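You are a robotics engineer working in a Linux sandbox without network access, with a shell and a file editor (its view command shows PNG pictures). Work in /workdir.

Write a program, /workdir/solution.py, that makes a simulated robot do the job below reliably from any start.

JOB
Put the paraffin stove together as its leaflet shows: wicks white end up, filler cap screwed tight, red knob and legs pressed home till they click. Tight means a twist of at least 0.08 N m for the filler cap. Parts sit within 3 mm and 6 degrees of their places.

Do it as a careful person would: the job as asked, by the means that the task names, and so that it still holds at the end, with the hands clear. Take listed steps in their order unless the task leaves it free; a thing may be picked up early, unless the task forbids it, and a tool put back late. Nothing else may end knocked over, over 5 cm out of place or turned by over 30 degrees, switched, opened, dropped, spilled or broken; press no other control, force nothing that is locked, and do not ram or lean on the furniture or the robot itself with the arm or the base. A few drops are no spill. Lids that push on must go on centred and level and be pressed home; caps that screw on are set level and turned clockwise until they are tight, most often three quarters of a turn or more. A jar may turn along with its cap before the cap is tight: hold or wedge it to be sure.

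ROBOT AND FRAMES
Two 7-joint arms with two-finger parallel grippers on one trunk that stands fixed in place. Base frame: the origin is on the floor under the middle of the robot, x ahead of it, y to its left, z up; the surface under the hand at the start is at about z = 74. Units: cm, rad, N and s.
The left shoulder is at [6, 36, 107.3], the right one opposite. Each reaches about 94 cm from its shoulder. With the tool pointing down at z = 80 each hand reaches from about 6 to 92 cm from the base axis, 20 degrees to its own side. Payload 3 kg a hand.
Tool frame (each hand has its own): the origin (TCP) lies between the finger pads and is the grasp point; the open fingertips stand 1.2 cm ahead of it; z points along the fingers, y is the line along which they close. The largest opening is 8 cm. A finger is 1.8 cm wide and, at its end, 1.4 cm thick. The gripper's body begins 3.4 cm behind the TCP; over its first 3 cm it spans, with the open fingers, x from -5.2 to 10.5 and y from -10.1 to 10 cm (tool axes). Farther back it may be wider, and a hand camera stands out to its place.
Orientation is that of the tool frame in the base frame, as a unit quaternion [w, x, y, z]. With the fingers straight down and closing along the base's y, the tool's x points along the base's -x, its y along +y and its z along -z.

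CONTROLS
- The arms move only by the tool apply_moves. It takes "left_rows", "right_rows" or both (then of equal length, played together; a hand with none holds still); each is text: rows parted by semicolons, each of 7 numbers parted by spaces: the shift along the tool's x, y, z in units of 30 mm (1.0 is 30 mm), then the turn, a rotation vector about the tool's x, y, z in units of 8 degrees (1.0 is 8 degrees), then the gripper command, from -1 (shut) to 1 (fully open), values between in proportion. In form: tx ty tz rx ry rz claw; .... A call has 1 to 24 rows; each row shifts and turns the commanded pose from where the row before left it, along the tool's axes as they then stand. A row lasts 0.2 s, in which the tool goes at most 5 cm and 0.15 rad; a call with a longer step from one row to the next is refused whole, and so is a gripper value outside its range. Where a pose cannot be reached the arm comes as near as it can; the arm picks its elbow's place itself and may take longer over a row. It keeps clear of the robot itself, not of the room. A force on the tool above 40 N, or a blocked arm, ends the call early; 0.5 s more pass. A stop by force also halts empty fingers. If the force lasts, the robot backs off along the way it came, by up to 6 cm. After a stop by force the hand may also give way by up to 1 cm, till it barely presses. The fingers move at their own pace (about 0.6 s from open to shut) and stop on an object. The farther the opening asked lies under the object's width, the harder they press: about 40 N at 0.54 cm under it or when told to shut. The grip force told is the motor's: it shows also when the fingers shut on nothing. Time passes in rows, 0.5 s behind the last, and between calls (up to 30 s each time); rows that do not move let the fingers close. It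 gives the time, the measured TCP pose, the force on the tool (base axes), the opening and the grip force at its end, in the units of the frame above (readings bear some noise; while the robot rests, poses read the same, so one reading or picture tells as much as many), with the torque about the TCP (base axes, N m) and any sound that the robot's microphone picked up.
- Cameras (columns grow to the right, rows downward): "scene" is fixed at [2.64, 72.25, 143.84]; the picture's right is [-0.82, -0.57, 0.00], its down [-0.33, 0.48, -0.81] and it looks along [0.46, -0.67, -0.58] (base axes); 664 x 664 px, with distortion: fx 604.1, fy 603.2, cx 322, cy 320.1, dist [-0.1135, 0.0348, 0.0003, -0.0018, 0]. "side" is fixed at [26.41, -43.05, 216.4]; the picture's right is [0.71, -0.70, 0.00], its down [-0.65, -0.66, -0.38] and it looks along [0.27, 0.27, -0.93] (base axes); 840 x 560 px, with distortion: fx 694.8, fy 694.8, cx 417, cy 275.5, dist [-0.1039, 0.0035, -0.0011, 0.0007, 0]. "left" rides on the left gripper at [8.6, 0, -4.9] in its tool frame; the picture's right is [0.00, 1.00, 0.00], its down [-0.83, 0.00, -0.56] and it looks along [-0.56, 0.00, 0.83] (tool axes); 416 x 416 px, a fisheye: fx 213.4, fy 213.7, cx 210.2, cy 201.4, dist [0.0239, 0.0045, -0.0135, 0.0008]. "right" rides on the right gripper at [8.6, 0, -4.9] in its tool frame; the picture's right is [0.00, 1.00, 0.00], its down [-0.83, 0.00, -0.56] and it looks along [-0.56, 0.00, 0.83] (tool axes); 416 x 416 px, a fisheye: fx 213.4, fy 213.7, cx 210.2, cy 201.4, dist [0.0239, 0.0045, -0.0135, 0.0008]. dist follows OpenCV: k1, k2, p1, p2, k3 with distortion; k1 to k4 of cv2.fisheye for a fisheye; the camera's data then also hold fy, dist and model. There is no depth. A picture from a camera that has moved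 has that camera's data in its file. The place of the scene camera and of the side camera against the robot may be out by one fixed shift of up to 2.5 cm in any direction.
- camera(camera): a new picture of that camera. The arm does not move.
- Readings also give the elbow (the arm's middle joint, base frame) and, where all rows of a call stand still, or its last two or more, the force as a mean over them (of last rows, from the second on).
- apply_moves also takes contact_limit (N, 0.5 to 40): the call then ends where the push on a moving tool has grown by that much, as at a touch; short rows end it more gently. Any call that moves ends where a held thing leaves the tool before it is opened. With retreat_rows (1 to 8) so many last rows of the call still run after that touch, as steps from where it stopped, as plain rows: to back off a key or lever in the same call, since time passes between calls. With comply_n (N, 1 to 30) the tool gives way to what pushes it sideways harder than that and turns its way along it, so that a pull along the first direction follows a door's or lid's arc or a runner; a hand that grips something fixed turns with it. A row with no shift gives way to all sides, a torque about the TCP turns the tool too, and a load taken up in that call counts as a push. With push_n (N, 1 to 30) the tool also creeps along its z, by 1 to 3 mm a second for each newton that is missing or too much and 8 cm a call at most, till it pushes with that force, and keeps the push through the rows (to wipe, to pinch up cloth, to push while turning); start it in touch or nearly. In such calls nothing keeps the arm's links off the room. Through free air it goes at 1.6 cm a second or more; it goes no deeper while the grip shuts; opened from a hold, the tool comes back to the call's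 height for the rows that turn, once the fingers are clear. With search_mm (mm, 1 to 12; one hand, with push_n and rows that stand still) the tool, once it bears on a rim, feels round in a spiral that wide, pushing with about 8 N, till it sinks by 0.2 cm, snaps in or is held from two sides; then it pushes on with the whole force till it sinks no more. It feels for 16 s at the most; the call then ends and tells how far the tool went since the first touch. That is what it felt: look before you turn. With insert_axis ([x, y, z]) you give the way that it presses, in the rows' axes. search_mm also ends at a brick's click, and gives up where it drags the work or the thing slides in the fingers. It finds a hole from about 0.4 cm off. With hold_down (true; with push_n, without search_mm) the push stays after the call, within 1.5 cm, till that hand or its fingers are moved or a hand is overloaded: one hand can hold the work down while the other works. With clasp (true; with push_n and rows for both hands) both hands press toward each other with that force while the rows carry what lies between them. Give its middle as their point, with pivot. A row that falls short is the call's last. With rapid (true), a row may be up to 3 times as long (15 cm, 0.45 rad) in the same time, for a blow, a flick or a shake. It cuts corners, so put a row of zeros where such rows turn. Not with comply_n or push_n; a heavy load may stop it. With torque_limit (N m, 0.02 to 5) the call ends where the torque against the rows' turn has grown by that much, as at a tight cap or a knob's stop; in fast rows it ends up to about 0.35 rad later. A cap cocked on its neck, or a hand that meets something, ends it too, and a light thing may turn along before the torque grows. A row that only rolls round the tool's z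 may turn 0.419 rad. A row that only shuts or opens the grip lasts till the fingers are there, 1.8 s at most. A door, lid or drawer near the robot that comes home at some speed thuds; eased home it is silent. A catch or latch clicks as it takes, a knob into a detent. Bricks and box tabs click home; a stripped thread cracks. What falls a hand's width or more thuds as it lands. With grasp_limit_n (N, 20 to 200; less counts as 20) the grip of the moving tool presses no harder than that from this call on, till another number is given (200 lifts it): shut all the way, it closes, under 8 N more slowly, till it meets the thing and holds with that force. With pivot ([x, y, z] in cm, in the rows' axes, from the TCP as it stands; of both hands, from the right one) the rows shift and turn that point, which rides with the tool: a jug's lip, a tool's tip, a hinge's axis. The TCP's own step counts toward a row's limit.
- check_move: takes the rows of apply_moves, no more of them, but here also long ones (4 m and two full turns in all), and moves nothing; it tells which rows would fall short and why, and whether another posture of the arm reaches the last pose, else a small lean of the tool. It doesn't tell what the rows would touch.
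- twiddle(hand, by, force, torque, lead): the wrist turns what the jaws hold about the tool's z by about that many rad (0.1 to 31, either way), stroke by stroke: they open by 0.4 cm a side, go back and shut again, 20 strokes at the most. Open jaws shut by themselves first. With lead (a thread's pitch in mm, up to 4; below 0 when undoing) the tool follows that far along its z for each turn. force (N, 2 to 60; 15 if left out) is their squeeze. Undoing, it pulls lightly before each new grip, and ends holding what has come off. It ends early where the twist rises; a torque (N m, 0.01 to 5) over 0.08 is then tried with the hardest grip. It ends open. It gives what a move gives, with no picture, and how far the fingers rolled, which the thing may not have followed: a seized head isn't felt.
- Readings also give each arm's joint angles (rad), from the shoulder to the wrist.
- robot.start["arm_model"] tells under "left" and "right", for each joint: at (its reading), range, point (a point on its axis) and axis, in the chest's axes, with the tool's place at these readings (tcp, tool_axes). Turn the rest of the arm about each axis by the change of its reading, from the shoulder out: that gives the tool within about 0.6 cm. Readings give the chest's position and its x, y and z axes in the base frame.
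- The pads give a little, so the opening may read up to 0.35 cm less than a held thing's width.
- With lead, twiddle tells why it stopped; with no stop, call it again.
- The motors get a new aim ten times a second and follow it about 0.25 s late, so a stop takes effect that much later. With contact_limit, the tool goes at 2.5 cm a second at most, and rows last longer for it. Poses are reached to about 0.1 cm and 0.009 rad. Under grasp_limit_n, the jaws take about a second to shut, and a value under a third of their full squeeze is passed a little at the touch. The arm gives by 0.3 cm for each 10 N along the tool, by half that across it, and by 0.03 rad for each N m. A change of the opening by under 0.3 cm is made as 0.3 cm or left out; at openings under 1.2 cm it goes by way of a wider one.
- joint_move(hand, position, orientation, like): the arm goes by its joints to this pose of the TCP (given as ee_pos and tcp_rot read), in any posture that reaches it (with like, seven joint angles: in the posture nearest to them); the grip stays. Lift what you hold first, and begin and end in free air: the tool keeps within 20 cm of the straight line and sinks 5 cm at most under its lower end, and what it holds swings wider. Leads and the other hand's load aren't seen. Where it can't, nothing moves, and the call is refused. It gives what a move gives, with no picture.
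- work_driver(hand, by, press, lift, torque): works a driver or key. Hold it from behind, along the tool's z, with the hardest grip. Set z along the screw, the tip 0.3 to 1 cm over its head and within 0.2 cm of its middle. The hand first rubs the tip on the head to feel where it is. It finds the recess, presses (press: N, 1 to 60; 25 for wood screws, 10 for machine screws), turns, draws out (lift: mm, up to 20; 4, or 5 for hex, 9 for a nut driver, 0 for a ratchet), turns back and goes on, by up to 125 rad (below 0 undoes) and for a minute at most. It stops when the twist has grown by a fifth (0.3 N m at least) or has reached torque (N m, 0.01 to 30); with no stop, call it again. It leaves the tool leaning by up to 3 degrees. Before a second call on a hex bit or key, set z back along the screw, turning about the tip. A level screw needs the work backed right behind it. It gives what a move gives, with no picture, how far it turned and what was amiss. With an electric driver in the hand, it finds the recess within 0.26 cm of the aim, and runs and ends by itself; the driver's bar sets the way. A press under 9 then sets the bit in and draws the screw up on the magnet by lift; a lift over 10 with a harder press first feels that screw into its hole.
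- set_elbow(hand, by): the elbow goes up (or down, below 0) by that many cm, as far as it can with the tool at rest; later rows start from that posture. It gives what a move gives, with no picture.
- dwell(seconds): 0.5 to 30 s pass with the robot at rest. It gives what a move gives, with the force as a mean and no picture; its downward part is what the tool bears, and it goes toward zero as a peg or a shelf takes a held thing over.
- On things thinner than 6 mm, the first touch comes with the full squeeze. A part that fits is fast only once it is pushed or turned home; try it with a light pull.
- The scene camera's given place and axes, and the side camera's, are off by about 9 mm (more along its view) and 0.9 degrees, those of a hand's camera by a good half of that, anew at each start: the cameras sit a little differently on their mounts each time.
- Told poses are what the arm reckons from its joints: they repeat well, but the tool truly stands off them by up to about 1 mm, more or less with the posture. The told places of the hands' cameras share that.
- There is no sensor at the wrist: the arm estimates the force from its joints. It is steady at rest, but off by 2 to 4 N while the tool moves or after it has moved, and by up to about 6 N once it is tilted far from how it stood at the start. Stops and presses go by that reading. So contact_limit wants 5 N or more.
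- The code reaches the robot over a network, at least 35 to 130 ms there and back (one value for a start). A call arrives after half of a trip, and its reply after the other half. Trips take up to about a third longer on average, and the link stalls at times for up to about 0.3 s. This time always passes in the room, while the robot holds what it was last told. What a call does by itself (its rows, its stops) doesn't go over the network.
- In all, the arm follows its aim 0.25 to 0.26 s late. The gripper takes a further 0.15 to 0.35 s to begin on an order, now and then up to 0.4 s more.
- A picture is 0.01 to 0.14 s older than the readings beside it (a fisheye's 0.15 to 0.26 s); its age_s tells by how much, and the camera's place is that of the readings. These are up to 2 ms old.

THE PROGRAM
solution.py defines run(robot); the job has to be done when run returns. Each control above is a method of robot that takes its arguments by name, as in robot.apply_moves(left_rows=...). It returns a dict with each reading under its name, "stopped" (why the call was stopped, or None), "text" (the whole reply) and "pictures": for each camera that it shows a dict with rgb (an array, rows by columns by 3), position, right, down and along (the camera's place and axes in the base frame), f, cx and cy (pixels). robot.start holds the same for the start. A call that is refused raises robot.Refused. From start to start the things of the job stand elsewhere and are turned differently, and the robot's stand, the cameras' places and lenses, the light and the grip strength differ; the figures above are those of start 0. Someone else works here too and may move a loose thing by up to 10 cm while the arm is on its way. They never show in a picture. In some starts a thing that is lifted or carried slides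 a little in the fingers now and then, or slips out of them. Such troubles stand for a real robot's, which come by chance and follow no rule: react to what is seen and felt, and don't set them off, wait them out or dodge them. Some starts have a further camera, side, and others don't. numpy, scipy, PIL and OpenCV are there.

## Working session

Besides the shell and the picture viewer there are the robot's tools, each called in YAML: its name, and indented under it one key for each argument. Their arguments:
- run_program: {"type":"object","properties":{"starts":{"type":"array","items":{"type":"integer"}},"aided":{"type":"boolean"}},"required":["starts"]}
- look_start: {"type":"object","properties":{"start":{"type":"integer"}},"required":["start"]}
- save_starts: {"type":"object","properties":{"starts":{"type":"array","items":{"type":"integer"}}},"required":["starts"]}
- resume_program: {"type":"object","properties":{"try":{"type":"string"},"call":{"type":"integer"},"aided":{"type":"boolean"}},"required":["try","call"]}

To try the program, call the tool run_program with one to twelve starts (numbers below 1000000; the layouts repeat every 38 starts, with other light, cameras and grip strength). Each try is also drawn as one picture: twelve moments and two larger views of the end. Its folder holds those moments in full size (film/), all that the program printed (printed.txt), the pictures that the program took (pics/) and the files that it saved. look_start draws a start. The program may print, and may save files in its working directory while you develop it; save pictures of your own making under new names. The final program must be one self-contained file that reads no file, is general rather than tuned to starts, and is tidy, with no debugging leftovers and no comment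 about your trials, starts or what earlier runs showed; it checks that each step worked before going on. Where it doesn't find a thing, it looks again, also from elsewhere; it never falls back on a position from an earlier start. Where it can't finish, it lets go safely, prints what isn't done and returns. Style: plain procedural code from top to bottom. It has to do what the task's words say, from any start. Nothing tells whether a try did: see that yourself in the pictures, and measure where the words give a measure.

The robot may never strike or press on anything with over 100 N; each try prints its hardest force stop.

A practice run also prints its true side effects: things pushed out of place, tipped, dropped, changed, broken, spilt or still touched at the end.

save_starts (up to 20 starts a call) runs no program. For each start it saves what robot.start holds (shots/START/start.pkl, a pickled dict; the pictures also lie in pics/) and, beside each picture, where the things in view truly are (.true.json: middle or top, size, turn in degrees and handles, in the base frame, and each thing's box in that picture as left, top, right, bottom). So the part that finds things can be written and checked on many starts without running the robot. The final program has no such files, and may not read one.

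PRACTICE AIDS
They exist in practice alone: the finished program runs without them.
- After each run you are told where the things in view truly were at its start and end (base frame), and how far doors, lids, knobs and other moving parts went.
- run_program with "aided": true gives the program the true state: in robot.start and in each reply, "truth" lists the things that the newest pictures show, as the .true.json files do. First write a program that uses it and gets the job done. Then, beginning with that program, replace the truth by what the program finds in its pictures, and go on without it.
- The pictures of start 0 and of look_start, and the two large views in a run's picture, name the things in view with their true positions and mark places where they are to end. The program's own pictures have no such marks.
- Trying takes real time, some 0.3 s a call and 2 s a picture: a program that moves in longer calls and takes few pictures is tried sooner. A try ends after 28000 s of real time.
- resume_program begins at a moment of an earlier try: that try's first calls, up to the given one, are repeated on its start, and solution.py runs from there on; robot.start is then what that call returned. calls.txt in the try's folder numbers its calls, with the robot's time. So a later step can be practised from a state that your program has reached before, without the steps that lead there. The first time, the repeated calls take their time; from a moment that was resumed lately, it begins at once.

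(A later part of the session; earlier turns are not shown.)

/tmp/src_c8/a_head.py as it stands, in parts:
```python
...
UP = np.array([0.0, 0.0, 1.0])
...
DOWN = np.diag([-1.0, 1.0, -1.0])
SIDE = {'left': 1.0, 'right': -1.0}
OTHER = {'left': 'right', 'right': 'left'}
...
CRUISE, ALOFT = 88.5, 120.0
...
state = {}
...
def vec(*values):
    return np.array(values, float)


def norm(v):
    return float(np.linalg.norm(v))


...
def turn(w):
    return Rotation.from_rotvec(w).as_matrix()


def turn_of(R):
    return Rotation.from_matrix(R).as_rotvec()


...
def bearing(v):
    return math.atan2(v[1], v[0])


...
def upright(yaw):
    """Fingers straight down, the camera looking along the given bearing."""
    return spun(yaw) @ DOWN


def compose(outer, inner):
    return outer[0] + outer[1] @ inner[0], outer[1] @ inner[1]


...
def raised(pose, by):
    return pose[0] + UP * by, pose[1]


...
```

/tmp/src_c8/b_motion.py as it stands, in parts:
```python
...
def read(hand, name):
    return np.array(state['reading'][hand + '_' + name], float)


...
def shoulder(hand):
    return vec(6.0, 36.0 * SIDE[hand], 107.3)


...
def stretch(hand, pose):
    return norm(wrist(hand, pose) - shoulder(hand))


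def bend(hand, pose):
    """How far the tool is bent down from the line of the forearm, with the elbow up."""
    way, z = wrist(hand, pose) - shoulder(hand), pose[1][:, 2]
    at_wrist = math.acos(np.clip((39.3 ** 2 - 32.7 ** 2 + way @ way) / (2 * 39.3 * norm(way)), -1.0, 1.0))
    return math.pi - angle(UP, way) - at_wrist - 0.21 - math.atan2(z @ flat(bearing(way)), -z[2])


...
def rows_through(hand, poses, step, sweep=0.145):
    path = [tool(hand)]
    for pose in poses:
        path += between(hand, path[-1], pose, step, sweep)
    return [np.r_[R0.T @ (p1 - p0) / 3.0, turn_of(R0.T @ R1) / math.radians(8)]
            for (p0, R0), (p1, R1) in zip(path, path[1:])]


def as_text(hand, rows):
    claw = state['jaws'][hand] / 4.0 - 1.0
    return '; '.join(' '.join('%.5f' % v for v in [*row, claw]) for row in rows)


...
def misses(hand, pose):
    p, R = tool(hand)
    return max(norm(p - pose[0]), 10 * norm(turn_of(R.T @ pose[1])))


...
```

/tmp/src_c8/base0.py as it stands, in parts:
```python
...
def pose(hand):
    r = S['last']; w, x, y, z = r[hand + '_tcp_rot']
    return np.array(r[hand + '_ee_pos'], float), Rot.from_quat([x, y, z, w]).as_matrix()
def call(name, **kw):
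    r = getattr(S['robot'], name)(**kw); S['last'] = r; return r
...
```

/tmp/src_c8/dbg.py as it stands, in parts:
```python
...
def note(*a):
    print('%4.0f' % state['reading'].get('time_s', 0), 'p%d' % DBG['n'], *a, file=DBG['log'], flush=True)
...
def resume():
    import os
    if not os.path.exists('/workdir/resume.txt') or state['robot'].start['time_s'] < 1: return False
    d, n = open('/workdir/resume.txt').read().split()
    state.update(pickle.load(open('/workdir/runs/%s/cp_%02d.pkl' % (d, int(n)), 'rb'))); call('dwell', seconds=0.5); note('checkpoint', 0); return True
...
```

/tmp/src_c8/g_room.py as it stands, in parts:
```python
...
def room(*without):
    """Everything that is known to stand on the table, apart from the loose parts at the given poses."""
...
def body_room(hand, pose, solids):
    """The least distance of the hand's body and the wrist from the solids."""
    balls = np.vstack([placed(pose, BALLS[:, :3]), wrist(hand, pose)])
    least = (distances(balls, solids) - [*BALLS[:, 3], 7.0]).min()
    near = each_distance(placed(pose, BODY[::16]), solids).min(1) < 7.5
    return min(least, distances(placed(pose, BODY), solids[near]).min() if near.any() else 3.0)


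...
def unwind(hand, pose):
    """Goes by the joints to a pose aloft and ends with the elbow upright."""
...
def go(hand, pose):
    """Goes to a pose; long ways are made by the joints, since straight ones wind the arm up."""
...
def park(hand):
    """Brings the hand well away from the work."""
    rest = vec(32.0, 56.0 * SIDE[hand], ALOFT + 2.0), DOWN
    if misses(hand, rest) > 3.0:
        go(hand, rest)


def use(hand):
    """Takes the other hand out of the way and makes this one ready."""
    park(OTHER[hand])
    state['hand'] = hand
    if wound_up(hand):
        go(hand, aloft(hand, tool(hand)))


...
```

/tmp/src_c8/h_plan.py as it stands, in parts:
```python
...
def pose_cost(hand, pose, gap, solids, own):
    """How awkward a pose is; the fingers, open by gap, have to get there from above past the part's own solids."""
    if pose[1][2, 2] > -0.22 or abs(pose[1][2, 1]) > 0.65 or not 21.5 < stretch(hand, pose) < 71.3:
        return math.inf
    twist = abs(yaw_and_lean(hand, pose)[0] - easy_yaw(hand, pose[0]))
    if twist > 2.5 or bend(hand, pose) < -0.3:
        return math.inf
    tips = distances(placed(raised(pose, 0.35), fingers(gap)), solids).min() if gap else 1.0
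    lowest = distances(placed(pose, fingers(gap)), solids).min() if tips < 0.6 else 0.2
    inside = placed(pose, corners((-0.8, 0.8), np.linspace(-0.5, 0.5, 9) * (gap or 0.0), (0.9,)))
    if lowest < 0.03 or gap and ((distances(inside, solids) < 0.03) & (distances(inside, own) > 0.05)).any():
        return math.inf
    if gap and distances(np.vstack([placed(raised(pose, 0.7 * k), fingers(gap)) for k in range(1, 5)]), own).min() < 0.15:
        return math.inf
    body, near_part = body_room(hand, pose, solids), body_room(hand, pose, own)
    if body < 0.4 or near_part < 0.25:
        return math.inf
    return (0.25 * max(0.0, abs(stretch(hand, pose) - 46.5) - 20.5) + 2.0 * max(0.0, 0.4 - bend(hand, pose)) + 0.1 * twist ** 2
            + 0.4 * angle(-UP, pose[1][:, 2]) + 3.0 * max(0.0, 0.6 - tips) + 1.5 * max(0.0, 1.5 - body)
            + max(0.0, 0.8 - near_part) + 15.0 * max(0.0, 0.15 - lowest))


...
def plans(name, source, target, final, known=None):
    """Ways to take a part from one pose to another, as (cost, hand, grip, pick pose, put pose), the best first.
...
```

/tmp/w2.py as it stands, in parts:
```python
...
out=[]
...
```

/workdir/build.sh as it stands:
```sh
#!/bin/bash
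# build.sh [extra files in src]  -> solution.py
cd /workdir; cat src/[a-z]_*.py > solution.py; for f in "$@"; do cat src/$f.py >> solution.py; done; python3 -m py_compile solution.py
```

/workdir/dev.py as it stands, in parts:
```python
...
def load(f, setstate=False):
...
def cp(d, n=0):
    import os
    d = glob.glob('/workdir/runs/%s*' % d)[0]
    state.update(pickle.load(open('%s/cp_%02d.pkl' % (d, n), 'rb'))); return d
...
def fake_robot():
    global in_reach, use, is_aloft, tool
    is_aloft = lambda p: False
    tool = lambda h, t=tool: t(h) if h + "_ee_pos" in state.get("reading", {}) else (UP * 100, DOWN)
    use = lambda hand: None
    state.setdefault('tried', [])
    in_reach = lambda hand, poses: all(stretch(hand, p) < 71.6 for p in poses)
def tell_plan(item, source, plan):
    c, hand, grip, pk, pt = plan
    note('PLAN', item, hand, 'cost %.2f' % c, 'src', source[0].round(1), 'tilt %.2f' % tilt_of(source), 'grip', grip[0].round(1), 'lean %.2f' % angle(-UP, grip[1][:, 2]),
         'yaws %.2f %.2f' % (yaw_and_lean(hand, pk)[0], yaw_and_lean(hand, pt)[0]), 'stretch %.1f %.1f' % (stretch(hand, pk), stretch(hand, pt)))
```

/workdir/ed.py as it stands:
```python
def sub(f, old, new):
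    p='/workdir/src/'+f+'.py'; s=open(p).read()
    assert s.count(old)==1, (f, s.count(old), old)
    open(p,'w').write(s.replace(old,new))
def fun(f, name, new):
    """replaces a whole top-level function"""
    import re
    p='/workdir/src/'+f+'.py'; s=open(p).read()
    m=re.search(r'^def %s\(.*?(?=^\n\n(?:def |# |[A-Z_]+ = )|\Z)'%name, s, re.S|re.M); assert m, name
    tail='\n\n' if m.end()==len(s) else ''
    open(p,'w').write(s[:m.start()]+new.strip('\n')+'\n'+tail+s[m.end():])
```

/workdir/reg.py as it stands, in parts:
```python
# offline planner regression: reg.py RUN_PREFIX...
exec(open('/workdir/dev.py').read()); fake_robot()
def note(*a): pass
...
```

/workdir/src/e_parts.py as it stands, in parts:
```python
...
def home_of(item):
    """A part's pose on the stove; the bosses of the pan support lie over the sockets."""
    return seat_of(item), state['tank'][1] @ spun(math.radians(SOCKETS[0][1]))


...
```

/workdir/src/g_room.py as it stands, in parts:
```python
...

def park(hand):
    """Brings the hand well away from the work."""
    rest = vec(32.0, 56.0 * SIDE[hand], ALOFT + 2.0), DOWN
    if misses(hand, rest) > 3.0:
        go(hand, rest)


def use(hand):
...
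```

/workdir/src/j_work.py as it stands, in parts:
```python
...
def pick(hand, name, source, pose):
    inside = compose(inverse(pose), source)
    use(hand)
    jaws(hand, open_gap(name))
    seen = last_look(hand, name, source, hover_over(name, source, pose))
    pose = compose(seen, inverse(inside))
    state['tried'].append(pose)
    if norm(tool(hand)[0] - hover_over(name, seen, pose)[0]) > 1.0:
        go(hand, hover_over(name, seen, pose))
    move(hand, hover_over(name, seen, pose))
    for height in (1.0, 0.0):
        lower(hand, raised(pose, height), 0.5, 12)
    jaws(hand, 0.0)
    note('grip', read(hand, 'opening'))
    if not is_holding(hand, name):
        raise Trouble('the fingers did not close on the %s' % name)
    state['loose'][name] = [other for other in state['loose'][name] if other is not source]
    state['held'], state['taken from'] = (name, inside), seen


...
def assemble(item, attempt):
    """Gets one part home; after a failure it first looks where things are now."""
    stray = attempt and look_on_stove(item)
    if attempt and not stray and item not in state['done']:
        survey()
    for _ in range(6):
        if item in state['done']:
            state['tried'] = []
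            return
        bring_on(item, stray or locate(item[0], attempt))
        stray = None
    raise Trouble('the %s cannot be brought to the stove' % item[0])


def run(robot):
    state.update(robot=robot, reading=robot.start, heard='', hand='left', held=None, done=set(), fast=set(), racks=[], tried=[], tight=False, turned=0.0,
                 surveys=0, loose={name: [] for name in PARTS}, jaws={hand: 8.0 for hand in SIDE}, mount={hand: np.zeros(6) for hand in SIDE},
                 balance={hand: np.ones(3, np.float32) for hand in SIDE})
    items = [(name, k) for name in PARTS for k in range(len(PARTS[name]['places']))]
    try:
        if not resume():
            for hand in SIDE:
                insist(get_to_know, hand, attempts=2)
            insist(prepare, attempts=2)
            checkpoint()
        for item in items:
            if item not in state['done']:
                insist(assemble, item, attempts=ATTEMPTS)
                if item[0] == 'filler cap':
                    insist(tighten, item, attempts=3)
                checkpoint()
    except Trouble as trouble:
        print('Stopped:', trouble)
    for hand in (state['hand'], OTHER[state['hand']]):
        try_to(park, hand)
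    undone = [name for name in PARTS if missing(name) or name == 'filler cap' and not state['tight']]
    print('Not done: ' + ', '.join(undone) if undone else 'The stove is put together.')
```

```bash
cd /workdir && cut -c1-420 runs/040_start13/log.txt | sed 's/\[\[.*\]\]//'
```

```text
 342 p0 checkpoint 0
 342 p0 PLAN ('red knob', 0) right cost 5.35 src [32.71 41.73 75.2 ] tilt 0.00 grip [-0.57  0.    1.67] lean 0.50 yaws 0.12 -0.52 stretch 70.8 55.2
 342 p0 PLAN ('red knob', 0) right cost 5.72 src [32.71 41.73 75.2 ] tilt 0.00 grip [-0.57  0.    1.67] lean 0.50 yaws 0.12 -0.34 stretch 70.8 53.5
 342 p0 PLAN ('red knob', 0) right cost 6.01 src [32.71 41.73 75.2 ] tilt 0.00 grip [-0.45  0.    1.75] lean 0.50 yaws 0.12 -0.52 stretch 70.8 55.2
 342 p0 PLAN ('red knob', 0) right cost 6.13 src [32.71 41.73 75.2 ] tilt 0.00 grip [-0.69  0.    1.89] lean 0.50 yaws 0.12 -0.52 stretch 70.7 55.2
 342 p0 PLAN ('red knob', 0) right cost 6.15 src [32.71 41.73 75.2 ] tilt 0.00 grip [-0.69  0.    1.89] lean 0.50 yaws 0.12 -0.34 stretch 70.7 53.5
 342 p0 PLAN ('red knob', 0) right cost 6.57 src [32.71 41.73 75.2 ] tilt 0.00 grip [-0.57  0.    1.97] lean 0.50 yaws 0.12 -0.52 stretch 70.7 55.2
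 352 p0 unwind [ 1.22 -0.35  0.03  2.11  0.01  1.38  1.12] [ 20.35   6.62 119.97] None None
 353 p0 unwind [-0.67 -0.72  0.01  2.35  0.    1.52 -0.68] [ 32.    56.   121.97] None None
 353 p0 NOTE CM right 2  right hand would fall short: row 1, 2 (row 1: the arm would meet the other arm; short by 24.8 cm and 0.262 rad; no clear posture reaches the last pose from here; it does with the tool turned by [0.454, 0.052, 0.244] rad about the base axes)
 353 p0 (32, 56, 122) [ -5.5   26.78 136.49] False
 353 p0 NOTE CM right 11  right hand would fall short: row 5, 6, 7, 8, 9, 10, 11 (row 5: the arm would meet the other arm; short by 1.5 cm and 0.017 rad; no clear posture reaches the last pose 
 353 p0   fine False
 354 p0 unwind [-0.65 -0.6  -0.01  1.92 -0.    1.83 -0.67] [ 32.03  55.97 134.98] None None
 354 p0 NOTE CM right 2  right hand would fall short: row 1, 2 (row 1: the arm would meet the other arm; short by 24.8 cm and 0.262 rad; no clear posture reaches the last pose from here; it does with the tool turned by [0.454, 0.052, 0.244] rad about the base axes)
 354 p0 (32, 56, 135) [ -2.82  29.39 138.01] False
 354 p0 NOTE CM right 11  right hand would fall short: row 5, 6, 7, 8, 9, 10, 11 (row 5: the arm would meet the other arm; short by 1.5 cm and 0.017 rad; no clear posture reaches the last pose 
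 354 p0   fine False
 356 p0 unwind [-1.06 -0.78 -0.03  2.38 -0.02  1.54 -0.66] [ 20.01  64.03 121.99] None None
 356 p0 NOTE CM right 2  right hand would fall short: row 1, 2 (row 1: the arm would meet the other arm; short by 23.5 cm and 0.262 rad; no clear posture reaches the last pose from here; it does with the tool turned by [0.454, 0.052, 0.244] rad about the base axes)
 356 p0 (20, 64, 122) [ -2.12  22.   135.7 ] False
 356 p0 NOTE CM right 11  right hand would fall short: row 6, 7, 8, 9, 10, 11 (row 6: the arm would meet the other arm; short by 4.8 cm and 0.052 rad; no clear posture reaches the last pose fro
 356 p0   fine False
 358 p0 unwind [-1.54 -0.75  0.02  2.36  0.01  1.53 -0.7 ] [  7.96  68.01 122.03] None None
 358 p0 NOTE CM right 2  right hand would fall short: row 1, 2 (row 1: the arm would meet the other arm; short by 36.6 cm and 0.384 rad; no clear posture reaches the last pose from here; it does with the tool turned by [0.454, 0.052, 0.244] rad about the base axes)
 358 p0 (8, 68, 122) [  5.62  20.51 136.1 ] False
 358 p0 NOTE CM right 11  right hand would fall short: row 3, 4, 5, 6, 7, 8, 9, 10, 11 (row 3: the arm would meet the other arm; short by 3.9 cm and 0.035 rad; no clear posture reaches the last
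 358 p0   fine False
 360 p0 unwind [-1.85 -0.75 -0.05  2.36 -0.03  1.53 -0.64] [ -4.98  66.12 121.98] None None
 360 p0 NOTE CM right 2  right hand would fall short: row 1, 2 (row 1: the arm would meet the other arm; short by 38.8 cm and 0.419 rad; no clear posture reaches the last pose from here; it does with the tool turned by [0.454, 0.052, 0.244] rad about the base axes)
 360 p0 (-5, 66, 122) [  9.89  20.91 136.01] False
 360 p0 NOTE CM right 11  right hand would fall short: row 2, 3, 4, 5, 6, 7, 8, 9, 10, 11 (row 2: the arm would meet the other arm; short by 1.5 cm and 0.017 rad; no clear posture reaches the l
 360 p0   fine False
 362 p0 unwind [-1.17 -0.6  -0.01  2.26 -0.    1.48 -0.68] [ 20.03  70.01 122.01] None None
 362 p0 NOTE CM right 2  right hand would fall short: row 1, 2 (row 1: the arm would meet the other arm; short by 22.5 cm and 0.244 rad; no clear posture reaches the last pose from here; it does with the tool turned by [0.454, 0.052, 0.244] rad about the base axes)
 362 p0 (20, 70, 122) [  1.61  25.91 137.98] False
 362 p0 NOTE CM right 11  right hand would fall short: row 6, 7, 8, 9, 10, 11 (row 6: the arm would meet the other arm; short by 3.8 cm and 0.035 rad; no clear posture reaches the last pose fro
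 362 p0   fine False
 364 p0 unwind [-0.68 -0.72  0.02  2.35  0.01  1.52 -0.66] [ 32.01  55.94 122.03] None None
```

```bash
cd /workdir && python3 - <<'EOF'
import pickle,numpy as np
s=pickle.load(open('shots/13/start.pkl','rb'))
m=s['arm_model']
print(m.keys())
for h in ('left',):
    a=m[h]
    if isinstance(a,dict):
        for k,v in a.items():
            if k=='joints':
                for j in v: print(j)
            else: print(k,v)
    else: print(a)
print(s['left_joint angles'], s['chest position'])
EOF
cat > /tmp/kn2.py <<'EOF'
exec(open('/workdir/dev.py').read()); fake_robot()
import inspect as I
src_=open('/workdir/src/h_plan.py').read().replace('21.5 < stretch','5 < stretch').replace('bend(hand, pose) < -0.3','False')
exec(src_)
cp('037_start13',1); state['tried']=[]
src=state['loose']['red knob'][0]
f=plans('red knob',src,home_of(('red knob',0)),True)
for p in [p for p in f if p[1]=='left'][:8]: tell_plan('direct',src,p); print('   bend',bend('left',p[3]), p[3][1][:,2])
EOF
python3 /tmp/kn2.py
```

```text
dict_keys(['left', 'right'])
at [0.0391, -0.50265, 0.00244, 2.6515, 0.00157, 0.99239, 0.04136]
range [[-2.86234, 2.86234], [-1.72788, 1.72788], [-2.86234, 2.86234], [0.10472, 3.03687], [-2.86234, 2.86234], [-0.57596, 3.12414], [-3.64774, 2.07694]]
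point [[6.0, 36.0, 0.0], [6.0, 36.0, 0.0], [-9.21, 36.59, 27.69], [-1.99, 36.29, 31.67], [34.65, 34.8, 17.59], [34.65, 34.8, 17.59], [43.45, 34.44, 6.9]]
axis [[0.0, 0.0, -1.0], [0.039, 0.9992, 0.0], [0.4813, -0.0188, -0.8763], [0.0411, 0.9992, 0.0011], [-0.8368, 0.0338, 0.5464], [0.0403, 0.9992, -0.0002], [-0.0003, 0.0002, 1.0]]
slides [False, False, False, False, False, False, False]
tcp [43.45, 34.44, -3.1]
tool_axes [[-1.0, -0.001, -0.0003], [-0.001, 1.0, -0.0002], [0.0003, -0.0002, -1.0]]
[0.038, -0.503, 0.002, 2.651, 0.002, 0.993, 0.042] [-0.01, -0.01, 107.3]
PLAN direct left cost 9.28 src [32.7 41.7 75.2] tilt 0.00 grip [-0.5  0.   1.7] lean 0.30 yaws -0.23 -1.39 stretch 18.2 25.3
   bend -0.6469087035353601 [ 0.288 -0.068 -0.955]
PLAN direct left cost 9.46 src [32.7 41.7 75.2] tilt 0.00 grip [-0.5  0.   1.7] lean 0.30 yaws -0.23 -1.22 stretch 18.2 24.6
   bend -0.6469087035353601 [ 0.288 -0.068 -0.955]
PLAN direct left cost 9.74 src [32.7 41.7 75.2] tilt 0.00 grip [-0.5  0.   1.7] lean 0.30 yaws -0.23 -1.04 stretch 18.2 24.0
   bend -0.6469087035353601 [ 0.288 -0.068 -0.955]
PLAN direct left cost 9.89 src [32.7 41.7 75.2] tilt 0.00 grip [-0.6  0.   1.9] lean 0.30 yaws -0.23 -1.39 stretch 18.0 25.2
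   bend -0.6380438629955791 [ 0.288 -0.068 -0.955]
PLAN direct left cost 9.91 src [32.7 41.7 75.2] tilt 0.00 grip [-0.4  0.   1.8] lean 0.30 yaws -0.23 -1.22 stretch 18.2 24.6
   bend -0.6424937869909353 [ 0.288 -0.068 -0.955]
PLAN direct left cost 9.95 src [32.7 41.7 75.2] tilt 0.00 grip [-0.4  0.   1.8] lean 0.30 yaws -0.23 -1.39 stretch 18.2 25.3
   bend -0.6424937869909353 [ 0.288 -0.068 -0.955]
PLAN direct left cost 10.12 src [32.7 41.7 75.2] tilt 0.00 grip [-0.6  0.   1.7] lean 0.50 yaws 0.12 -1.39 stretch 18.8 24.2
   bend -1.1679009979649329 [ 0.476  0.057 -0.878]
PLAN direct left cost 10.17 src [32.7 41.7 75.2] tilt 0.00 grip [-0.6  0.   1.9] lean 0.30 yaws -0.06 -1.39 stretch 17.9 25.2
   bend -0.6925429143363171 [ 0.295 -0.017 -0.955]
```

```bash
cd /workdir && cat > /tmp/ik.py <<'EOF'
exec(open('/tmp/kn2.py').read().split('for p in [p for')[0])
from scipy.optimize import least_squares
M=pickle.load(open('/workdir/shots/13/start.pkl','rb'))['arm_model']
def fk(h,q):
    m=M[h]; p,R=np.zeros(3),np.eye(3); pts=[]
    for k in range(7):
        pts.append(p+R@np.array(m['point'][k]))
        T=turn(np.array(m['axis'][k])*(q[k]-m['at'][k])); c=np.array(m['point'][k])
        p,R=compose((p,R),(c-T@c,T))
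    return compose((p+UP*107.3,R),(np.array(m['tcp']),np.array(m['tool_axes']).T)),np.array(pts)+UP*107.3
def ik(h,pose,n=60):
    rg=np.array(M[h]['range']); out=[]; rng=np.random.default_rng(0)
    for _ in range(n):
        q0=rng.uniform(rg[:,0],rg[:,1])
        def f(q):
            (p,R),_=fk(h,q); return np.r_[p-pose[0],30*turn_of(R.T@pose[1])]
        r=least_squares(f,q0,bounds=(rg[:,0]+.03,rg[:,1]-.03),max_nfev=60)
        if r.cost<1e-3: out.append(r.x)
    return out
if __name__=='__main__':
    p=[p for p in f if p[1]=='left'][0]
    for q in sorted(ik('left',p[3]),key=lambda q:-fk('left',q)[1][3][2])[:22]:
        pts=fk('left',q)[1]; print(q.round(2),'elbow',pts[3].round(0),'wrist',pts[4].round(0))
EOF
python3 /tmp/ik.py
```

```text
Traceback (most recent call last):
  File "/tmp/ik.py", line 22, in <module>
    for q in sorted(ik('left',p[3]),key=lambda q:-fk('left',q)[1][3][2])[:22]:
                    ~~^^^^^^^^^^^^^
  File "/tmp/ik.py", line 17, in ik
    r=least_squares(f,q0,bounds=(rg[:,0]+.03,rg[:,1]-.03),max_nfev=60)
ValueError: Initial guess is outside of provided bounds
```

```bash
cd /workdir && sed -i 's/q0=rng.uniform(rg\[:,0\],rg\[:,1\])/q0=rng.uniform(rg[:,0]+.05,rg[:,1]-.05)/' /tmp/ik.py && python3 /tmp/ik.py
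```

```text
[ 0.94  0.34 -0.88  2.88  2.3   0.39 -2.39] elbow [ 20.  27. 135.] wrist [31. 36. 99.]
[ 1.17  0.45 -1.03  2.91  2.25  0.49 -2.25] elbow [ 19.  23. 134.] wrist [30. 35. 98.]
[ 1.19  0.46 -1.05  2.91  2.25  0.51 -2.23] elbow [ 19.  22. 134.] wrist [30. 35. 98.]
[-1.4   0.44  0.77  2.76 -2.71  0.14  1.78] elbow [ 15.  54. 133.] wrist [30. 51. 97.]
[-1.87 -0.52  2.05  2.92  2.23  0.57 -2.16] elbow [ 19.  20. 133.] wrist [29. 35. 98.]
[-1.85 -0.54  2.04  2.93  2.23  0.58 -2.15] elbow [ 18.  19. 132.] wrist [29. 35. 98.]
[ 1.33  0.57 -1.12  2.93  2.23  0.61 -2.12] elbow [ 18.  18. 132.] wrist [29. 35. 98.]
[-1.86  0.68  0.97  2.87 -2.33  0.35  1.08] elbow [  6.  60. 129.] wrist [24. 52. 95.]
[-1.89  0.7   0.98  2.87 -2.31  0.38  1.04] elbow [  5.  61. 128.] wrist [24. 52. 95.]
[-1.91  0.71  0.98  2.88 -2.31  0.39  1.02] elbow [  4.  61. 128.] wrist [24. 52. 95.]
[ 1.22 -0.72 -2.15  2.88 -2.3   0.4   1.  ] elbow [  4.  61. 128.] wrist [24. 51. 95.]
[ 1.13 -0.81 -2.13  2.9  -2.26  0.48  0.89] elbow [  1.  62. 126.] wrist [23. 51. 95.]
[-1.57 -0.89  1.97  2.98  2.23  0.89 -1.86] elbow [ 14.   9. 125.] wrist [27. 34. 97.]
[-1.56 -0.9   1.97  2.99  2.23  0.9  -1.85] elbow [ 13.   9. 124.] wrist [27. 34. 97.]
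[ 1.66  1.04 -1.16  3.    2.26  1.01 -1.76] elbow [ 11.   7. 121.] wrist [26. 34. 97.]
[ 0.74 -1.29 -2.15  2.99 -2.24  0.94  0.44] elbow [-13.  62. 112.] wrist [20. 49. 94.]
```

```bash
cd /workdir && cat > /tmp/ik2.py <<'EOF'
__name__='x'
exec(open('/tmp/ik.py').read())
p=[p for p in f if p[1]=='left'][0]
rg=np.array(M['left']['range'])
for q in ([-1.4,0.44,0.77,2.76,-2.71,0.14,1.78],[-1.86,0.68,0.97,2.87,-2.33,0.35,1.08],[0.94,0.34,-0.88,2.88,2.3,0.39,-2.39]):
    q=np.array(q)
    for dz in range(0,46,5):
        pose=raised(p[3],dz); q0=q.copy()
        def g(q):
            (pp,R),_=fk('left',q); return np.r_[pp-pose[0],30*turn_of(R.T@pose[1]),0.05*(q-q0)]
        r=least_squares(g,q,bounds=(rg[:,0]+.03,rg[:,1]-.03)); q=r.x
        pts=fk('left',q)[1]; print(dz,q.round(2),round(norm(r.fun[:6]),2),'elbow',pts[3].round(0),'wrist',pts[4].round(0), round(stretch('left',pose),1), round(bend('left',pose),2))
EOF
python3 /tmp/ik2.py
```

```text
0 [-1.4   0.44  0.77  2.76 -2.71  0.14  1.78] 0.0 elbow [ 15.  53. 133.] wrist [30. 51. 97.] 18.2 -0.65
5 [-1.64  0.24  1.07  2.79 -2.69 -0.03  1.86] 0.0 elbow [ 12.  48. 137.] wrist [ 31.  51. 102.] 15.1 -0.37
10 [-2.6   0.14  2.1   2.79 -2.77 -0.22  2.05] 0.0 elbow [  9.  42. 139.] wrist [ 32.  50. 108.] 13.3 -0.01
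15 [-2.83  0.2   2.3   2.74 -2.8  -0.35  2.05] 2.53 elbow [  7.  42. 139.] wrist [ 32.  52. 111.] 13.2 0.38
20 [-2.83  0.24  2.28  2.66 -2.83 -0.49  2.05] 5.38 elbow [  6.  43. 139.] wrist [ 33.  54. 114.] 14.8 0.68
25 [-2.83  0.3   2.28  2.62 -2.83 -0.55  2.05] 8.21 elbow [  4.  43. 139.] wrist [ 34.  55. 116.] 17.8 0.89
30 [-2.83  0.37  2.3   2.6  -2.83 -0.55  2.05] 11.52 elbow [  2.  44. 139.] wrist [ 34.  55. 118.] 21.5 1.05
35 [-2.83  0.44  2.32  2.58 -2.83 -0.55  2.05] 14.91 elbow [ -0.  44. 138.] wrist [ 33.  55. 121.] 25.6 1.18
40 [-2.83  0.51  2.35  2.55 -2.83 -0.55  2.05] 18.23 elbow [ -2.  45. 138.] wrist [ 33.  55. 123.] 30.0 1.29
45 [-2.83  0.57  2.38  2.51 -2.82 -0.55  2.05] 21.41 elbow [ -4.  45. 137.] wrist [ 33.  55. 126.] 34.6 1.39
0 [-1.86  0.68  0.97  2.87 -2.33  0.35  1.08] 0.0 elbow [  6.  60. 129.] wrist [24. 52. 95.] 18.2 -0.65
5 [-2.    0.36  1.21  2.91 -2.19  0.1   1.12] 0.0 elbow [  7.  52. 136.] wrist [ 25.  52. 101.] 15.1 -0.37
10 [-2.72  0.13  2.17  2.81 -2.64 -0.22  1.88] 0.0 elbow [  9.  42. 139.] wrist [ 31.  51. 107.] 13.3 -0.01
15 [-2.83  0.2   2.3   2.74 -2.8  -0.35  2.05] 2.53 elbow [  7.  42. 139.] wrist [ 32.  52. 111.] 13.2 0.38
20 [-2.83  0.24  2.28  2.66 -2.83 -0.49  2.05] 5.38 elbow [  6.  43. 139.] wrist [ 33.  54. 114.] 14.8 0.68
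25 [-2.83  0.3   2.28  2.62 -2.83 -0.55  2.05] 8.21 elbow [  4.  43. 139.] wrist [ 34.  55. 116.] 17.8 0.89
30 [-2.83  0.37  2.3   2.6  -2.83 -0.55  2.05] 11.52 elbow [  2.  44. 139.] wrist [ 34.  55. 118.] 21.5 1.05
35 [-2.83  0.44  2.32  2.58 -2.83 -0.55  2.05] 14.91 elbow [ -0.  44. 138.] wrist [ 33.  55. 121.] 25.6 1.18
40 [-2.83  0.51  2.35  2.55 -2.83 -0.55  2.05] 18.23 elbow [ -2.  45. 138.] wrist [ 33.  55. 123.] 30.0 1.29
45 [-2.83  0.57  2.38  2.51 -2.82 -0.55  2.05] 21.41 elbow [ -4.  45. 137.] wrist [ 33.  55. 126.] 34.6 1.39
0 [ 0.94  0.34 -0.88  2.88  2.3   0.39 -2.4 ] 0.0 elbow [ 20.  27. 135.] wrist [31. 36. 99.] 18.2 -0.65
5 [ 0.9  -0.01 -0.91  2.9   2.22  0.08 -2.45] 0.0 elbow [ 14.  36. 139.] wrist [ 31.  36. 104.] 15.1 -0.37
10 [ 0.93 -0.34 -0.97  2.89  2.22 -0.25 -2.55] 0.0 elbow [  8.  45. 139.] wrist [ 32.  37. 109.] 13.3 -0.01
15 [ 0.89 -0.57 -0.91  2.85  2.29 -0.51 -2.65] 0.0 elbow [  3.  50. 137.] wrist [ 33.  37. 114.] 13.2 0.38
20 [ 0.45 -0.48 -0.62  2.72  2.83 -0.55 -3.28] 0.37 elbow [  0.  44. 138.] wrist [ 35.  42. 119.] 14.8 0.68
25 [ 0.36 -0.54 -0.49  2.73  2.83 -0.55 -3.25] 4.11 elbow [ -2.  43. 138.] wrist [ 33.  42. 121.] 17.8 0.89
30 [ 0.3  -0.6  -0.41  2.71  2.83 -0.55 -3.22] 7.78 elbow [ -4.  43. 138.] wrist [ 33.  41. 124.] 21.5 1.05
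35 [ 0.27 -0.65 -0.35  2.69  2.83 -0.55 -3.2 ] 11.33 elbow [ -6.  42. 137.] wrist [ 32.  40. 126.] 25.6 1.18
40 [ 0.24 -0.69 -0.3   2.65  2.83 -0.55 -3.19] 14.74 elbow [ -7.  42. 137.] wrist [ 31.  40. 129.] 30.0 1.29
45 [ 0.22 -0.73 -0.26  2.61  2.83 -0.55 -3.18] 17.98 elbow [ -8.  41. 136.] wrist [ 31.  40. 132.] 34.6 1.39
```

```bash
cd /workdir && cat > src/e14.py <<'EOF'
def cm(hand, poses):
    rows = rows_through(hand, poses, 200.0, 1.1)
    t = state['robot'].check_move(**{hand + '_rows': as_text(hand, rows)})['text']
    return t.split('truth')[0].replace('hand would fall short:', '')[:150].replace('\n', ' | ')
def run(robot):
    state.update(robot=robot, reading=robot.start)
    resume()
    item = ('red knob', 0); source = state['loose']['red knob'][0]
    def pk(lean, yaw):
        R = upright(yaw) @ turn([0, lean, 0])
        if R[0, 2] < 0: R = upright(yaw) @ turn([0, -lean, 0])
        return source[0] + vec(-0.5, 0, 1.7), R
    park('left'); go('right', (vec(42, 25, 100), upright(0.3)))
    for rest in [(32, 56, 122), (30, 50, 150), (25, 88, 125)]:
        p = vec(*rest); b = bearing(p - shoulder('left'))
        try:
            unwind('left', (p, upright(b - 0.68)))
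        except Trouble as t:
            note('refused', rest, t); continue
        note(rest, read('left', 'elbow'))
        for lean, yaw in ((0.5, 0.12), (0.4, 0.2), (0.3, 0.0), (0.3, 0.3), (0.2, 0.2)):
            P = pk(lean, yaw)
            note('  ', lean, yaw, round(stretch('right', P), 1), round(body_room('right', P, room(source)), 2), cm('right', [raised(P, 14), P]))
    park('left'); park('right')
    go('left', (vec(40, 45, 95), upright(0.0)))
    for by in (0, 1):
        note(read('left', 'joint angles'))
        for lean, yaw in ((0.3, -0.2), (0.15, -0.1), (0.15, 0.1), (0.0, 0.0)):
            P = pk(lean, yaw)
            note('  L', lean, yaw, round(stretch('left', P), 1), round(body_room('left', P, room(source)), 2), cm('left', [raised(P, 14), raised(P, 10), raised(P, 5), P]))
        if not by:
            call('joint_move', hand='left', position=[40, 45, 95], orientation=[0, 0, 1, 0], like=[-1.0, 0.0, 0.8, 2.8, -2.0, 0.0, 1.6])
    park('left')
EOF
./build.sh dbg e14
```

```text
(no output)
```

resume_program:
  try: "037_start13"
  call: 132

```text
start 13: the program ran to its end; ended at 379 s after 36 calls; force stops 0; side effects: none; picture: runs/041_start13/film.png
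truly, at the start (base frame, cm): stove tank middle [44.9, 10.4, 79.1], turned -90.0 degrees; wick middle [35.8, -7.1, 77.5], turned -90.0 degrees; wick middle [35.8, -11.1, 77.5], turned -90.0 degrees; wick middle [35.8, -15.1, 77.5], turned -90.0 degrees; wick middle [35.7, -19.1, 77.5], turned -90.0 degrees; wick middle [40.8, -7.1, 77.5], turned -90.0 degrees; wick middle [40.8, -11.1, 77.5], turned -90.0 degrees; wick middle [40.8, -15.1, 77.5], turned -90.0 degrees; heat shield middle [61.8, -32.3, 79.5], turned -48.0 degrees; wick middle [40.7, -19.1, 77.5], turned -90.0 degrees; inner flame sleeve middle [40.5, -25.1, 79.5], turned 162.0 degrees; outer flame sleeve middle [50.3, -11.5, 79.3], turned 23.0 degrees; pan support middle [60.1, 46.3, 76.5], turned 106.0 degrees; stove leg middle [36.6, 43.9, 81.5], turned -90.0 degrees; stove leg middle [36.5, 38.4, 81.5], turned -90.0 degrees; filler cap middle [35.6, 27.0, 76.1], turned -120.0 degrees
truly, at the end (base frame, cm): stove tank middle [44.9, 10.3, 79.1], turned -90.0 degrees; wick middle [35.8, -7.1, 77.5], turned -90.0 degrees; wick middle [35.8, -11.1, 77.5], turned -90.0 degrees; wick middle [35.8, -15.1, 77.5], turned -90.0 degrees; wick middle [35.7, -19.1, 77.5], turned -90.0 degrees; wick middle [40.8, -7.1, 77.5], turned -90.0 degrees; wick middle [40.8, -11.1, 77.5], turned -90.0 degrees; wick middle [40.8, -15.1, 77.5], turned -90.0 degrees; heat shield middle [61.8, -32.3, 79.5], turned -48.0 degrees; wick middle [40.7, -19.1, 77.5], turned -90.0 degrees; inner flame sleeve middle [40.5, -25.1, 79.5], turned 162.0 degrees; outer flame sleeve middle [50.3, -11.5, 79.3], turned 23.0 degrees; pan support middle [60.1, 46.3, 76.5], turned 106.0 degrees; stove leg middle [36.6, 43.9, 81.5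], turned -90.0 degrees; stove leg middle [36.5, 38.4, 81.5], turned -90.0 degrees; filler cap middle [38.4, 2.5, 81.4], turned -17.0 degrees
```

```bash
cd /workdir && cut -c1-220 runs/041_start13/log.txt
```

```text
 342 p0 checkpoint 0
 348 p0 unwind [-0.67 -0.72  0.01  2.35  0.    1.52 -0.68] [ 32.    56.01 121.97] None None
 348 p0 (32, 56, 122) [ -5.49  26.79 136.5 ]
 348 p0    0.5 0.12 70.8 1.43 right  row 1, 2 (row 1: the arm would meet the other arm; short by 6.4 cm and 0.157 rad; no clear posture reaches the last pose from here; it does wit
 348 p0    0.4 0.2 70.8 0.97 right  row 1, 2 (row 1: the arm would meet the other arm; short by 5.3 cm and 0.105 rad; another posture of the arm reaches the last pose)
 348 p0    0.3 0.0 72.4 0.27 right  row 1, 2 (row 1: the arm would meet the other arm; short by 5.2 cm and 0.105 rad; no clear posture reaches the last pose from here; it does wit
 348 p0    0.3 0.3 70.9 0.51 right  row 1, 2 (row 1: the arm would meet the other arm; short by 4.3 cm and 0.052 rad; another posture of the arm reaches the last pose)
 348 p0    0.2 0.2 72.1 -0.07 right  row 1, 2 (row 1: the arm would meet the other arm; short by 3.2 cm and 0.035 rad; no clear posture reaches the last pose from here; it does wit
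 350 p0 unwind [-0.53 -0.41  0.    1.28  0.    2.27 -0.68] [ 30.02  49.98 149.93] None None
 350 p0 (30, 50, 150) [  1.51  33.4  139.51]
 350 p0    0.5 0.12 70.8 1.43 right  row 1, 2 (row 1: the arm would meet the other arm; short by 6.4 cm and 0.157 rad; no clear posture reaches the last pose from here; it does wit
 350 p0    0.4 0.2 70.8 0.97 right  row 1, 2 (row 1: the arm would meet the other arm; short by 4.3 cm and 0.087 rad; another posture of the arm reaches the last pose)
 350 p0    0.3 0.0 72.4 0.27 right  row 1, 2 (row 1: the arm would meet the other arm; short by 4.3 cm and 0.087 rad; no clear posture reaches the last pose from here; it does wit
 350 p0    0.3 0.3 70.9 0.51 right  row 1, 2 (row 1: the arm would meet the other arm; short by 3.2 cm and 0.052 rad; another posture of the arm reaches the last pose)
 350 p0    0.2 0.2 72.1 -0.07 right  row 1, 2 (row 1: the arm would meet the other arm; short by 2.1 cm and 0.017 rad; no clear posture reaches the last pose from here; it does wit
 353 p0 unwind [-1.12 -0.01 -0.1   1.62 -0.    1.54 -0.68] [ 24.97  88.04 125.03] None None
 353 p0 (25, 88, 125) [  8.7  43.5 139. ]
 353 p0    0.5 0.12 70.8 1.43 right  row 1, 2 (row 1: the arm would meet the other arm; short by 7.5 cm and 0.192 rad; no clear posture reaches the last pose from here; it does wit
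 353 p0    0.4 0.2 70.8 0.97 right  row 1, 2 (row 1: the arm would meet the other arm; short by 7.5 cm and 0.157 rad; another posture of the arm reaches the last pose)
 353 p0    0.3 0.0 72.4 0.27 right  row 1, 2 (row 1: the arm would meet the other arm; short by 7.5 cm and 0.157 rad; no clear posture reaches the last pose from here; it does wit
 353 p0    0.3 0.3 70.9 0.51 right  row 1, 2 (row 1: the arm would meet the other arm; short by 6.4 cm and 0.087 rad; another posture of the arm reaches the last pose)
 353 p0    0.2 0.2 72.1 -0.07 right  row 1, 2 (row 1: the arm would meet the other arm; short by 6.4 cm and 0.07 rad; no clear posture reaches the last pose from here; it does with
 355 p0 unwind [-0.68 -0.73  0.02  2.35  0.01  1.52 -0.67] [ 31.99  55.95 121.98] None None
 361 p0 unwind [-0.68 -0.73  0.02  2.35  0.01  1.52 -0.67] [ 31.96 -55.99 122.03] None None
 363 p0 unwind [-0.26 -0.35 -0.    2.11 -0.    1.38 -0.26] [ 49.52  47.49 120.01] None None
 366 p0 [-0.25 -0.41 -0.02  2.84 -0.01  0.7  -0.25]
 366 p0   L 0.3 -0.2 18.1 0.73 left  row 1, 2, 3, 4 (row 1: joint 4 at its end (1 is at the shoulder); short by 3.0 cm and 0.122 rad; another posture of the arm reaches the last pos
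 366 p0   L 0.15 -0.1 18.9 0.44 left  row 1, 2, 3, 4 (row 1: joint 2, 4 at its end (1 is at the shoulder); short by 1.3 cm and 0.017 rad; another posture of the arm reaches the last 
 366 p0   L 0.15 0.1 18.8 -0.44 left  row 1, 2, 3, 4 (row 1: joint 2, 4 at its end (1 is at the shoulder); short by 1.3 cm and 0.017 rad; another posture of the arm reaches the last 
 366 p0   L 0.0 0.0 20.5 -0.58 every row is in reach
 371 p0 [-2.27  0.98  1.93  2.75 -1.01  1.15  0.48]
 371 p0   L 0.3 -0.2 18.1 0.73 left  row 1, 2, 3, 4 (row 1: the arm would meet the robot's body; short by 4.2 cm and 0.157 rad; another posture of the arm reaches the last pose)
 371 p0   L 0.15 -0.1 18.9 0.44 left  row 1, 2, 3, 4 (row 1: the arm would meet the robot's body; short by 3.2 cm and 0.07 rad; another posture of the arm reaches the last pose)
 371 p0   L 0.15 0.1 18.8 -0.44 left  row 1, 2, 3, 4 (row 1: the arm would meet the robot's body; short by 3.4 cm and 0.07 rad; another posture of the arm reaches the last pose)
 371 p0   L 0.0 0.0 20.5 -0.58 left  row 1, 2, 3, 4 (row 1: the arm would meet the robot's body; short by 1.0 cm and 0.0 rad; another posture of the arm reaches the last pose)
 379 p0 unwind [-0.68 -0.72  0.02  2.35  0.01  1.52 -0.67] [ 32.04  56.01 122.03] None None
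```

```bash
cd /workdir && python3 - <<'EOF'
s=open('src/e14.py').read()
s=s[:s.index("    park('left'); park('right')")]+"    park('left')\n"
s=s.replace("[(32, 56, 122), (30, 50, 150), (25, 88, 125)]","[(33, 42, 150), (33, 36, 150), (33, 30, 150), (45, 36, 150), (25, 36, 155)]").replace("upright(b - 0.68)","upright(b)")
s=s.replace("((0.5, 0.12), (0.4, 0.2), (0.3, 0.0), (0.3, 0.3), (0.2, 0.2))","((0.5, 0.12), (0.4, 0.2), (0.3, 0.3))").replace("cm('right', [raised(P, 14), P])","cm('right', [raised(P, 14), raised(P, 10), raised(P, 5), P])")
open('src/e14.py','w').write(s)
EOF
./build.sh dbg e14
```

```text
(no output)
```

resume_program:
  try: "037_start13"
  call: 132

```text
start 13: the program ran to its end; ended at 360 s after 23 calls; force stops 0; side effects: none; picture: runs/042_start13/film.png
truly, at the start (base frame, cm): stove tank middle [44.9, 10.4, 79.1], turned -90.0 degrees; wick middle [35.8, -7.1, 77.5], turned -90.0 degrees; wick middle [35.8, -11.1, 77.5], turned -90.0 degrees; wick middle [35.8, -15.1, 77.5], turned -90.0 degrees; wick middle [35.7, -19.1, 77.5], turned -90.0 degrees; wick middle [40.8, -7.1, 77.5], turned -90.0 degrees; wick middle [40.8, -11.1, 77.5], turned -90.0 degrees; wick middle [40.8, -15.1, 77.5], turned -90.0 degrees; heat shield middle [61.8, -32.3, 79.5], turned -48.0 degrees; wick middle [40.7, -19.1, 77.5], turned -90.0 degrees; inner flame sleeve middle [40.5, -25.1, 79.5], turned 162.0 degrees; outer flame sleeve middle [50.3, -11.5, 79.3], turned 23.0 degrees; pan support middle [60.1, 46.3, 76.5], turned 106.0 degrees; stove leg middle [36.6, 43.9, 81.5], turned -90.0 degrees; stove leg middle [36.5, 38.4, 81.5], turned -90.0 degrees; filler cap middle [35.6, 27.0, 76.1], turned -120.0 degrees
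truly, at the end (base frame, cm): stove tank middle [44.9, 10.3, 79.1], turned -90.0 degrees; wick middle [35.8, -7.1, 77.5], turned -90.0 degrees; wick middle [35.8, -11.1, 77.5], turned -90.0 degrees; wick middle [35.8, -15.1, 77.5], turned -90.0 degrees; wick middle [35.7, -19.1, 77.5], turned -90.0 degrees; wick middle [40.8, -7.1, 77.5], turned -90.0 degrees; wick middle [40.8, -11.1, 77.5], turned -90.0 degrees; wick middle [40.8, -15.1, 77.5], turned -90.0 degrees; heat shield middle [61.8, -32.3, 79.5], turned -48.0 degrees; wick middle [40.7, -19.1, 77.5], turned -90.0 degrees; inner flame sleeve middle [40.5, -25.1, 79.5], turned 162.0 degrees; outer flame sleeve middle [50.3, -11.5, 79.3], turned 23.0 degrees; pan support middle [60.1, 46.3, 76.5], turned 106.0 degrees; stove leg middle [36.6, 43.9, 81.5], turned -90.0 degrees; stove leg middle [36.5, 38.4, 81.5], turned -90.0 degrees; filler cap middle [38.4, 2.5, 81.4], turned -17.0 degrees
```

```bash
cd /workdir && cut -c1-180 runs/042_start13/log.txt
```

```text
 342 p0 checkpoint 0
 349 p0 unwind [-0.23 -0.41  0.01  1.28  0.    2.27 -0.01] [ 33.    41.97 149.96] None None
 349 p0 (33, 42, 150) [  1.    34.8  139.61]
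 349 p0    0.5 0.12 70.8 1.43 right  row 1, 2, 3, 4 (row 1: the arm would meet the other arm; short by 4.3 cm and 0.105 rad; no clear posture reaches the last pose from here; it do
 349 p0    0.4 0.2 70.8 0.97 right  row 1, 2 (row 1: the arm would meet the other arm; short by 2.1 cm and 0.035 rad; another posture of the arm reaches the last pose)
 349 p0    0.3 0.3 70.9 0.51 every row is in reach
 351 p0 unwind [-0.01 -0.43  0.01  1.29 -0.    2.28 -0.01] [ 33.01  35.96 150.02] None None
 351 p0 (33, 36, 150) [  0.39  35.89 139.5 ]
 351 p0    0.5 0.12 70.8 1.43 right  row 1 (row 1: the arm would meet the other arm; short by 1.1 cm and 0.017 rad; no clear posture reaches the last pose from here; it does with t
 351 p0    0.4 0.2 70.8 0.97 every row is in reach
 351 p0    0.3 0.3 70.9 0.51 every row is in reach
 352 p0 unwind [ 0.21 -0.41  0.01  1.28  0.    2.28 -0.01] [ 32.98  30.   150.02] None None
 352 p0 (33, 30, 150) [  1.13  37.02 139.6 ]
 352 p0    0.5 0.12 70.8 1.43 every row is in reach
 352 p0    0.4 0.2 70.8 0.97 every row is in reach
 352 p0    0.3 0.3 70.9 0.51 every row is in reach
 354 p0 unwind [ 0.12 -0.05 -0.11  0.9  -0.01  2.29  0.  ] [ 44.97  36.01 150.  ] None None
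 354 p0 (45, 36, 150) [ 12.7   36.1  139.31]
 354 p0    0.5 0.12 70.8 1.43 right  row 1 (row 1: the arm would meet the other arm; short by 2.1 cm and 0.052 rad; no clear posture reaches the last pose from here; it does with t
 354 p0    0.4 0.2 70.8 0.97 right  row 1 (row 1: the arm would meet the other arm; short by 1.1 cm and 0.017 rad; another posture of the arm reaches the last pose)
 354 p0    0.3 0.3 70.9 0.51 every row is in reach
 356 p0 unwind [-0.01 -0.41  0.01  1.03 -0.    2.53 -0.01] [ 25.1   35.96 154.97] None None
 356 p0 (25, 36, 155) [  0.89  35.9  139.59]
 356 p0    0.5 0.12 70.8 1.43 right  row 1 (row 1: the arm would meet the other arm; short by 2.1 cm and 0.052 rad; no clear posture reaches the last pose from here; it does with t
 356 p0    0.4 0.2 70.8 0.97 every row is in reach
 356 p0    0.3 0.3 70.9 0.51 every row is in reach
 360 p0 unwind [-0.68 -0.72  0.01  2.35  0.01  1.52 -0.67] [ 32.07  56.01 121.98] None None
```

```bash
cd /workdir && cat > /tmp/e.py <<'EOF'
exec(open('/workdir/ed.py').read())
fun('g_room', 'park', '''def park(hand):
    """Brings the hand well away from the work, or high up if the other one needs the room before its shoulder."""
    x, y, z = (33.0, 30.0, 150.0) if hand in state['held high'] else (32.0, 56.0, ALOFT + 2.0)
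    rest = vec(x, y * SIDE[hand], z), DOWN
    if misses(hand, rest) > 3.0:
        go(hand, rest)
''')
sub('h_plan', '''        use(hand)
        if is_aloft''', '''        if norm((pick[0] - shoulder(OTHER[hand]))[:2]) < 32.0:
            state['held high'].add(OTHER[hand])
        use(hand)
        if is_aloft''')
sub('j_work', "            state['tried'] = []\n", "            state['tried'], state['held high'] = [], set()\n")
sub('j_work', "    items = [(name, k)", "    state['held high'] = set()\n    items = [(name, k)")
EOF
python3 /tmp/e.py && ./build.sh dbg
```

```text
(no output)
```

resume_program:
  try: "037_start13"
  call: 132
  aided: true

```text
start 13: the program ran to its end; ended at 3371 s after 1474 calls; force stops 0; side effects: st leg1 on the floor; picture: runs/043_start13/film.png
truly, at the start (base frame, cm): stove tank middle [44.9, 10.4, 79.1], turned -90.0 degrees; wick middle [35.8, -7.1, 77.5], turned -90.0 degrees; wick middle [35.8, -11.1, 77.5], turned -90.0 degrees; wick middle [35.8, -15.1, 77.5], turned -90.0 degrees; wick middle [35.7, -19.1, 77.5], turned -90.0 degrees; wick middle [40.8, -7.1, 77.5], turned -90.0 degrees; wick middle [40.8, -11.1, 77.5], turned -90.0 degrees; wick middle [40.8, -15.1, 77.5], turned -90.0 degrees; heat shield middle [61.8, -32.3, 79.5], turned -48.0 degrees; wick middle [40.7, -19.1, 77.5], turned -90.0 degrees; inner flame sleeve middle [40.5, -25.1, 79.5], turned 162.0 degrees; outer flame sleeve middle [50.3, -11.5, 79.3], turned 23.0 degrees; pan support middle [60.1, 46.3, 76.5], turned 106.0 degrees; stove leg middle [36.6, 43.9, 81.5], turned -90.0 degrees; stove leg middle [36.5, 38.4, 81.5], turned -90.0 degrees; filler cap middle [35.6, 27.0, 76.1], turned -120.0 degrees
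truly, at the end (base frame, cm): stove tank middle [44.9, 10.3, 79.1], turned -90.0 degrees; wick middle [48.6, 8.8, 83.9], turned -37.0 degrees; wick middle [46.5, 14.0, 83.9], turned -17.0 degrees; wick middle [41.4, 11.8, 83.9], turned -73.0 degrees; wick middle [48.6, 11.8, 83.9], turned -28.0 degrees; heat shield middle [44.9, 10.3, 86.3], turned -9.0 degrees; wick middle [41.3, 8.9, 83.9], turned -59.0 degrees; inner flame sleeve middle [45.0, 10.3, 85.9], turned -167.0 degrees; outer flame sleeve middle [45.0, 10.3, 85.7], turned 62.0 degrees; pan support middle [60.1, 46.3, 76.5], turned 106.0 degrees; stove leg middle [19.2, 45.1, 0.6], turned 77.0 degrees; stove leg middle [49.5, 2.4, 86.7], turned -106.0 degrees; filler cap middle [38.4, 2.5, 81.4], turned -17.0 degrees; stove leg middle [49.6, 18.3, 86.7], turned 179.0 degrees; red knob middle [38.4, 18.2, 81.8], turned -126.0 degrees
Trying again: the leg does not go into its place
Trying again: no leg was found
Trying again: no leg was found
Trying again: no leg was found
Trying again: no leg was found
Trying again: no leg was found
Stopped: too many tries have failed
Not done: leg, pan support
```

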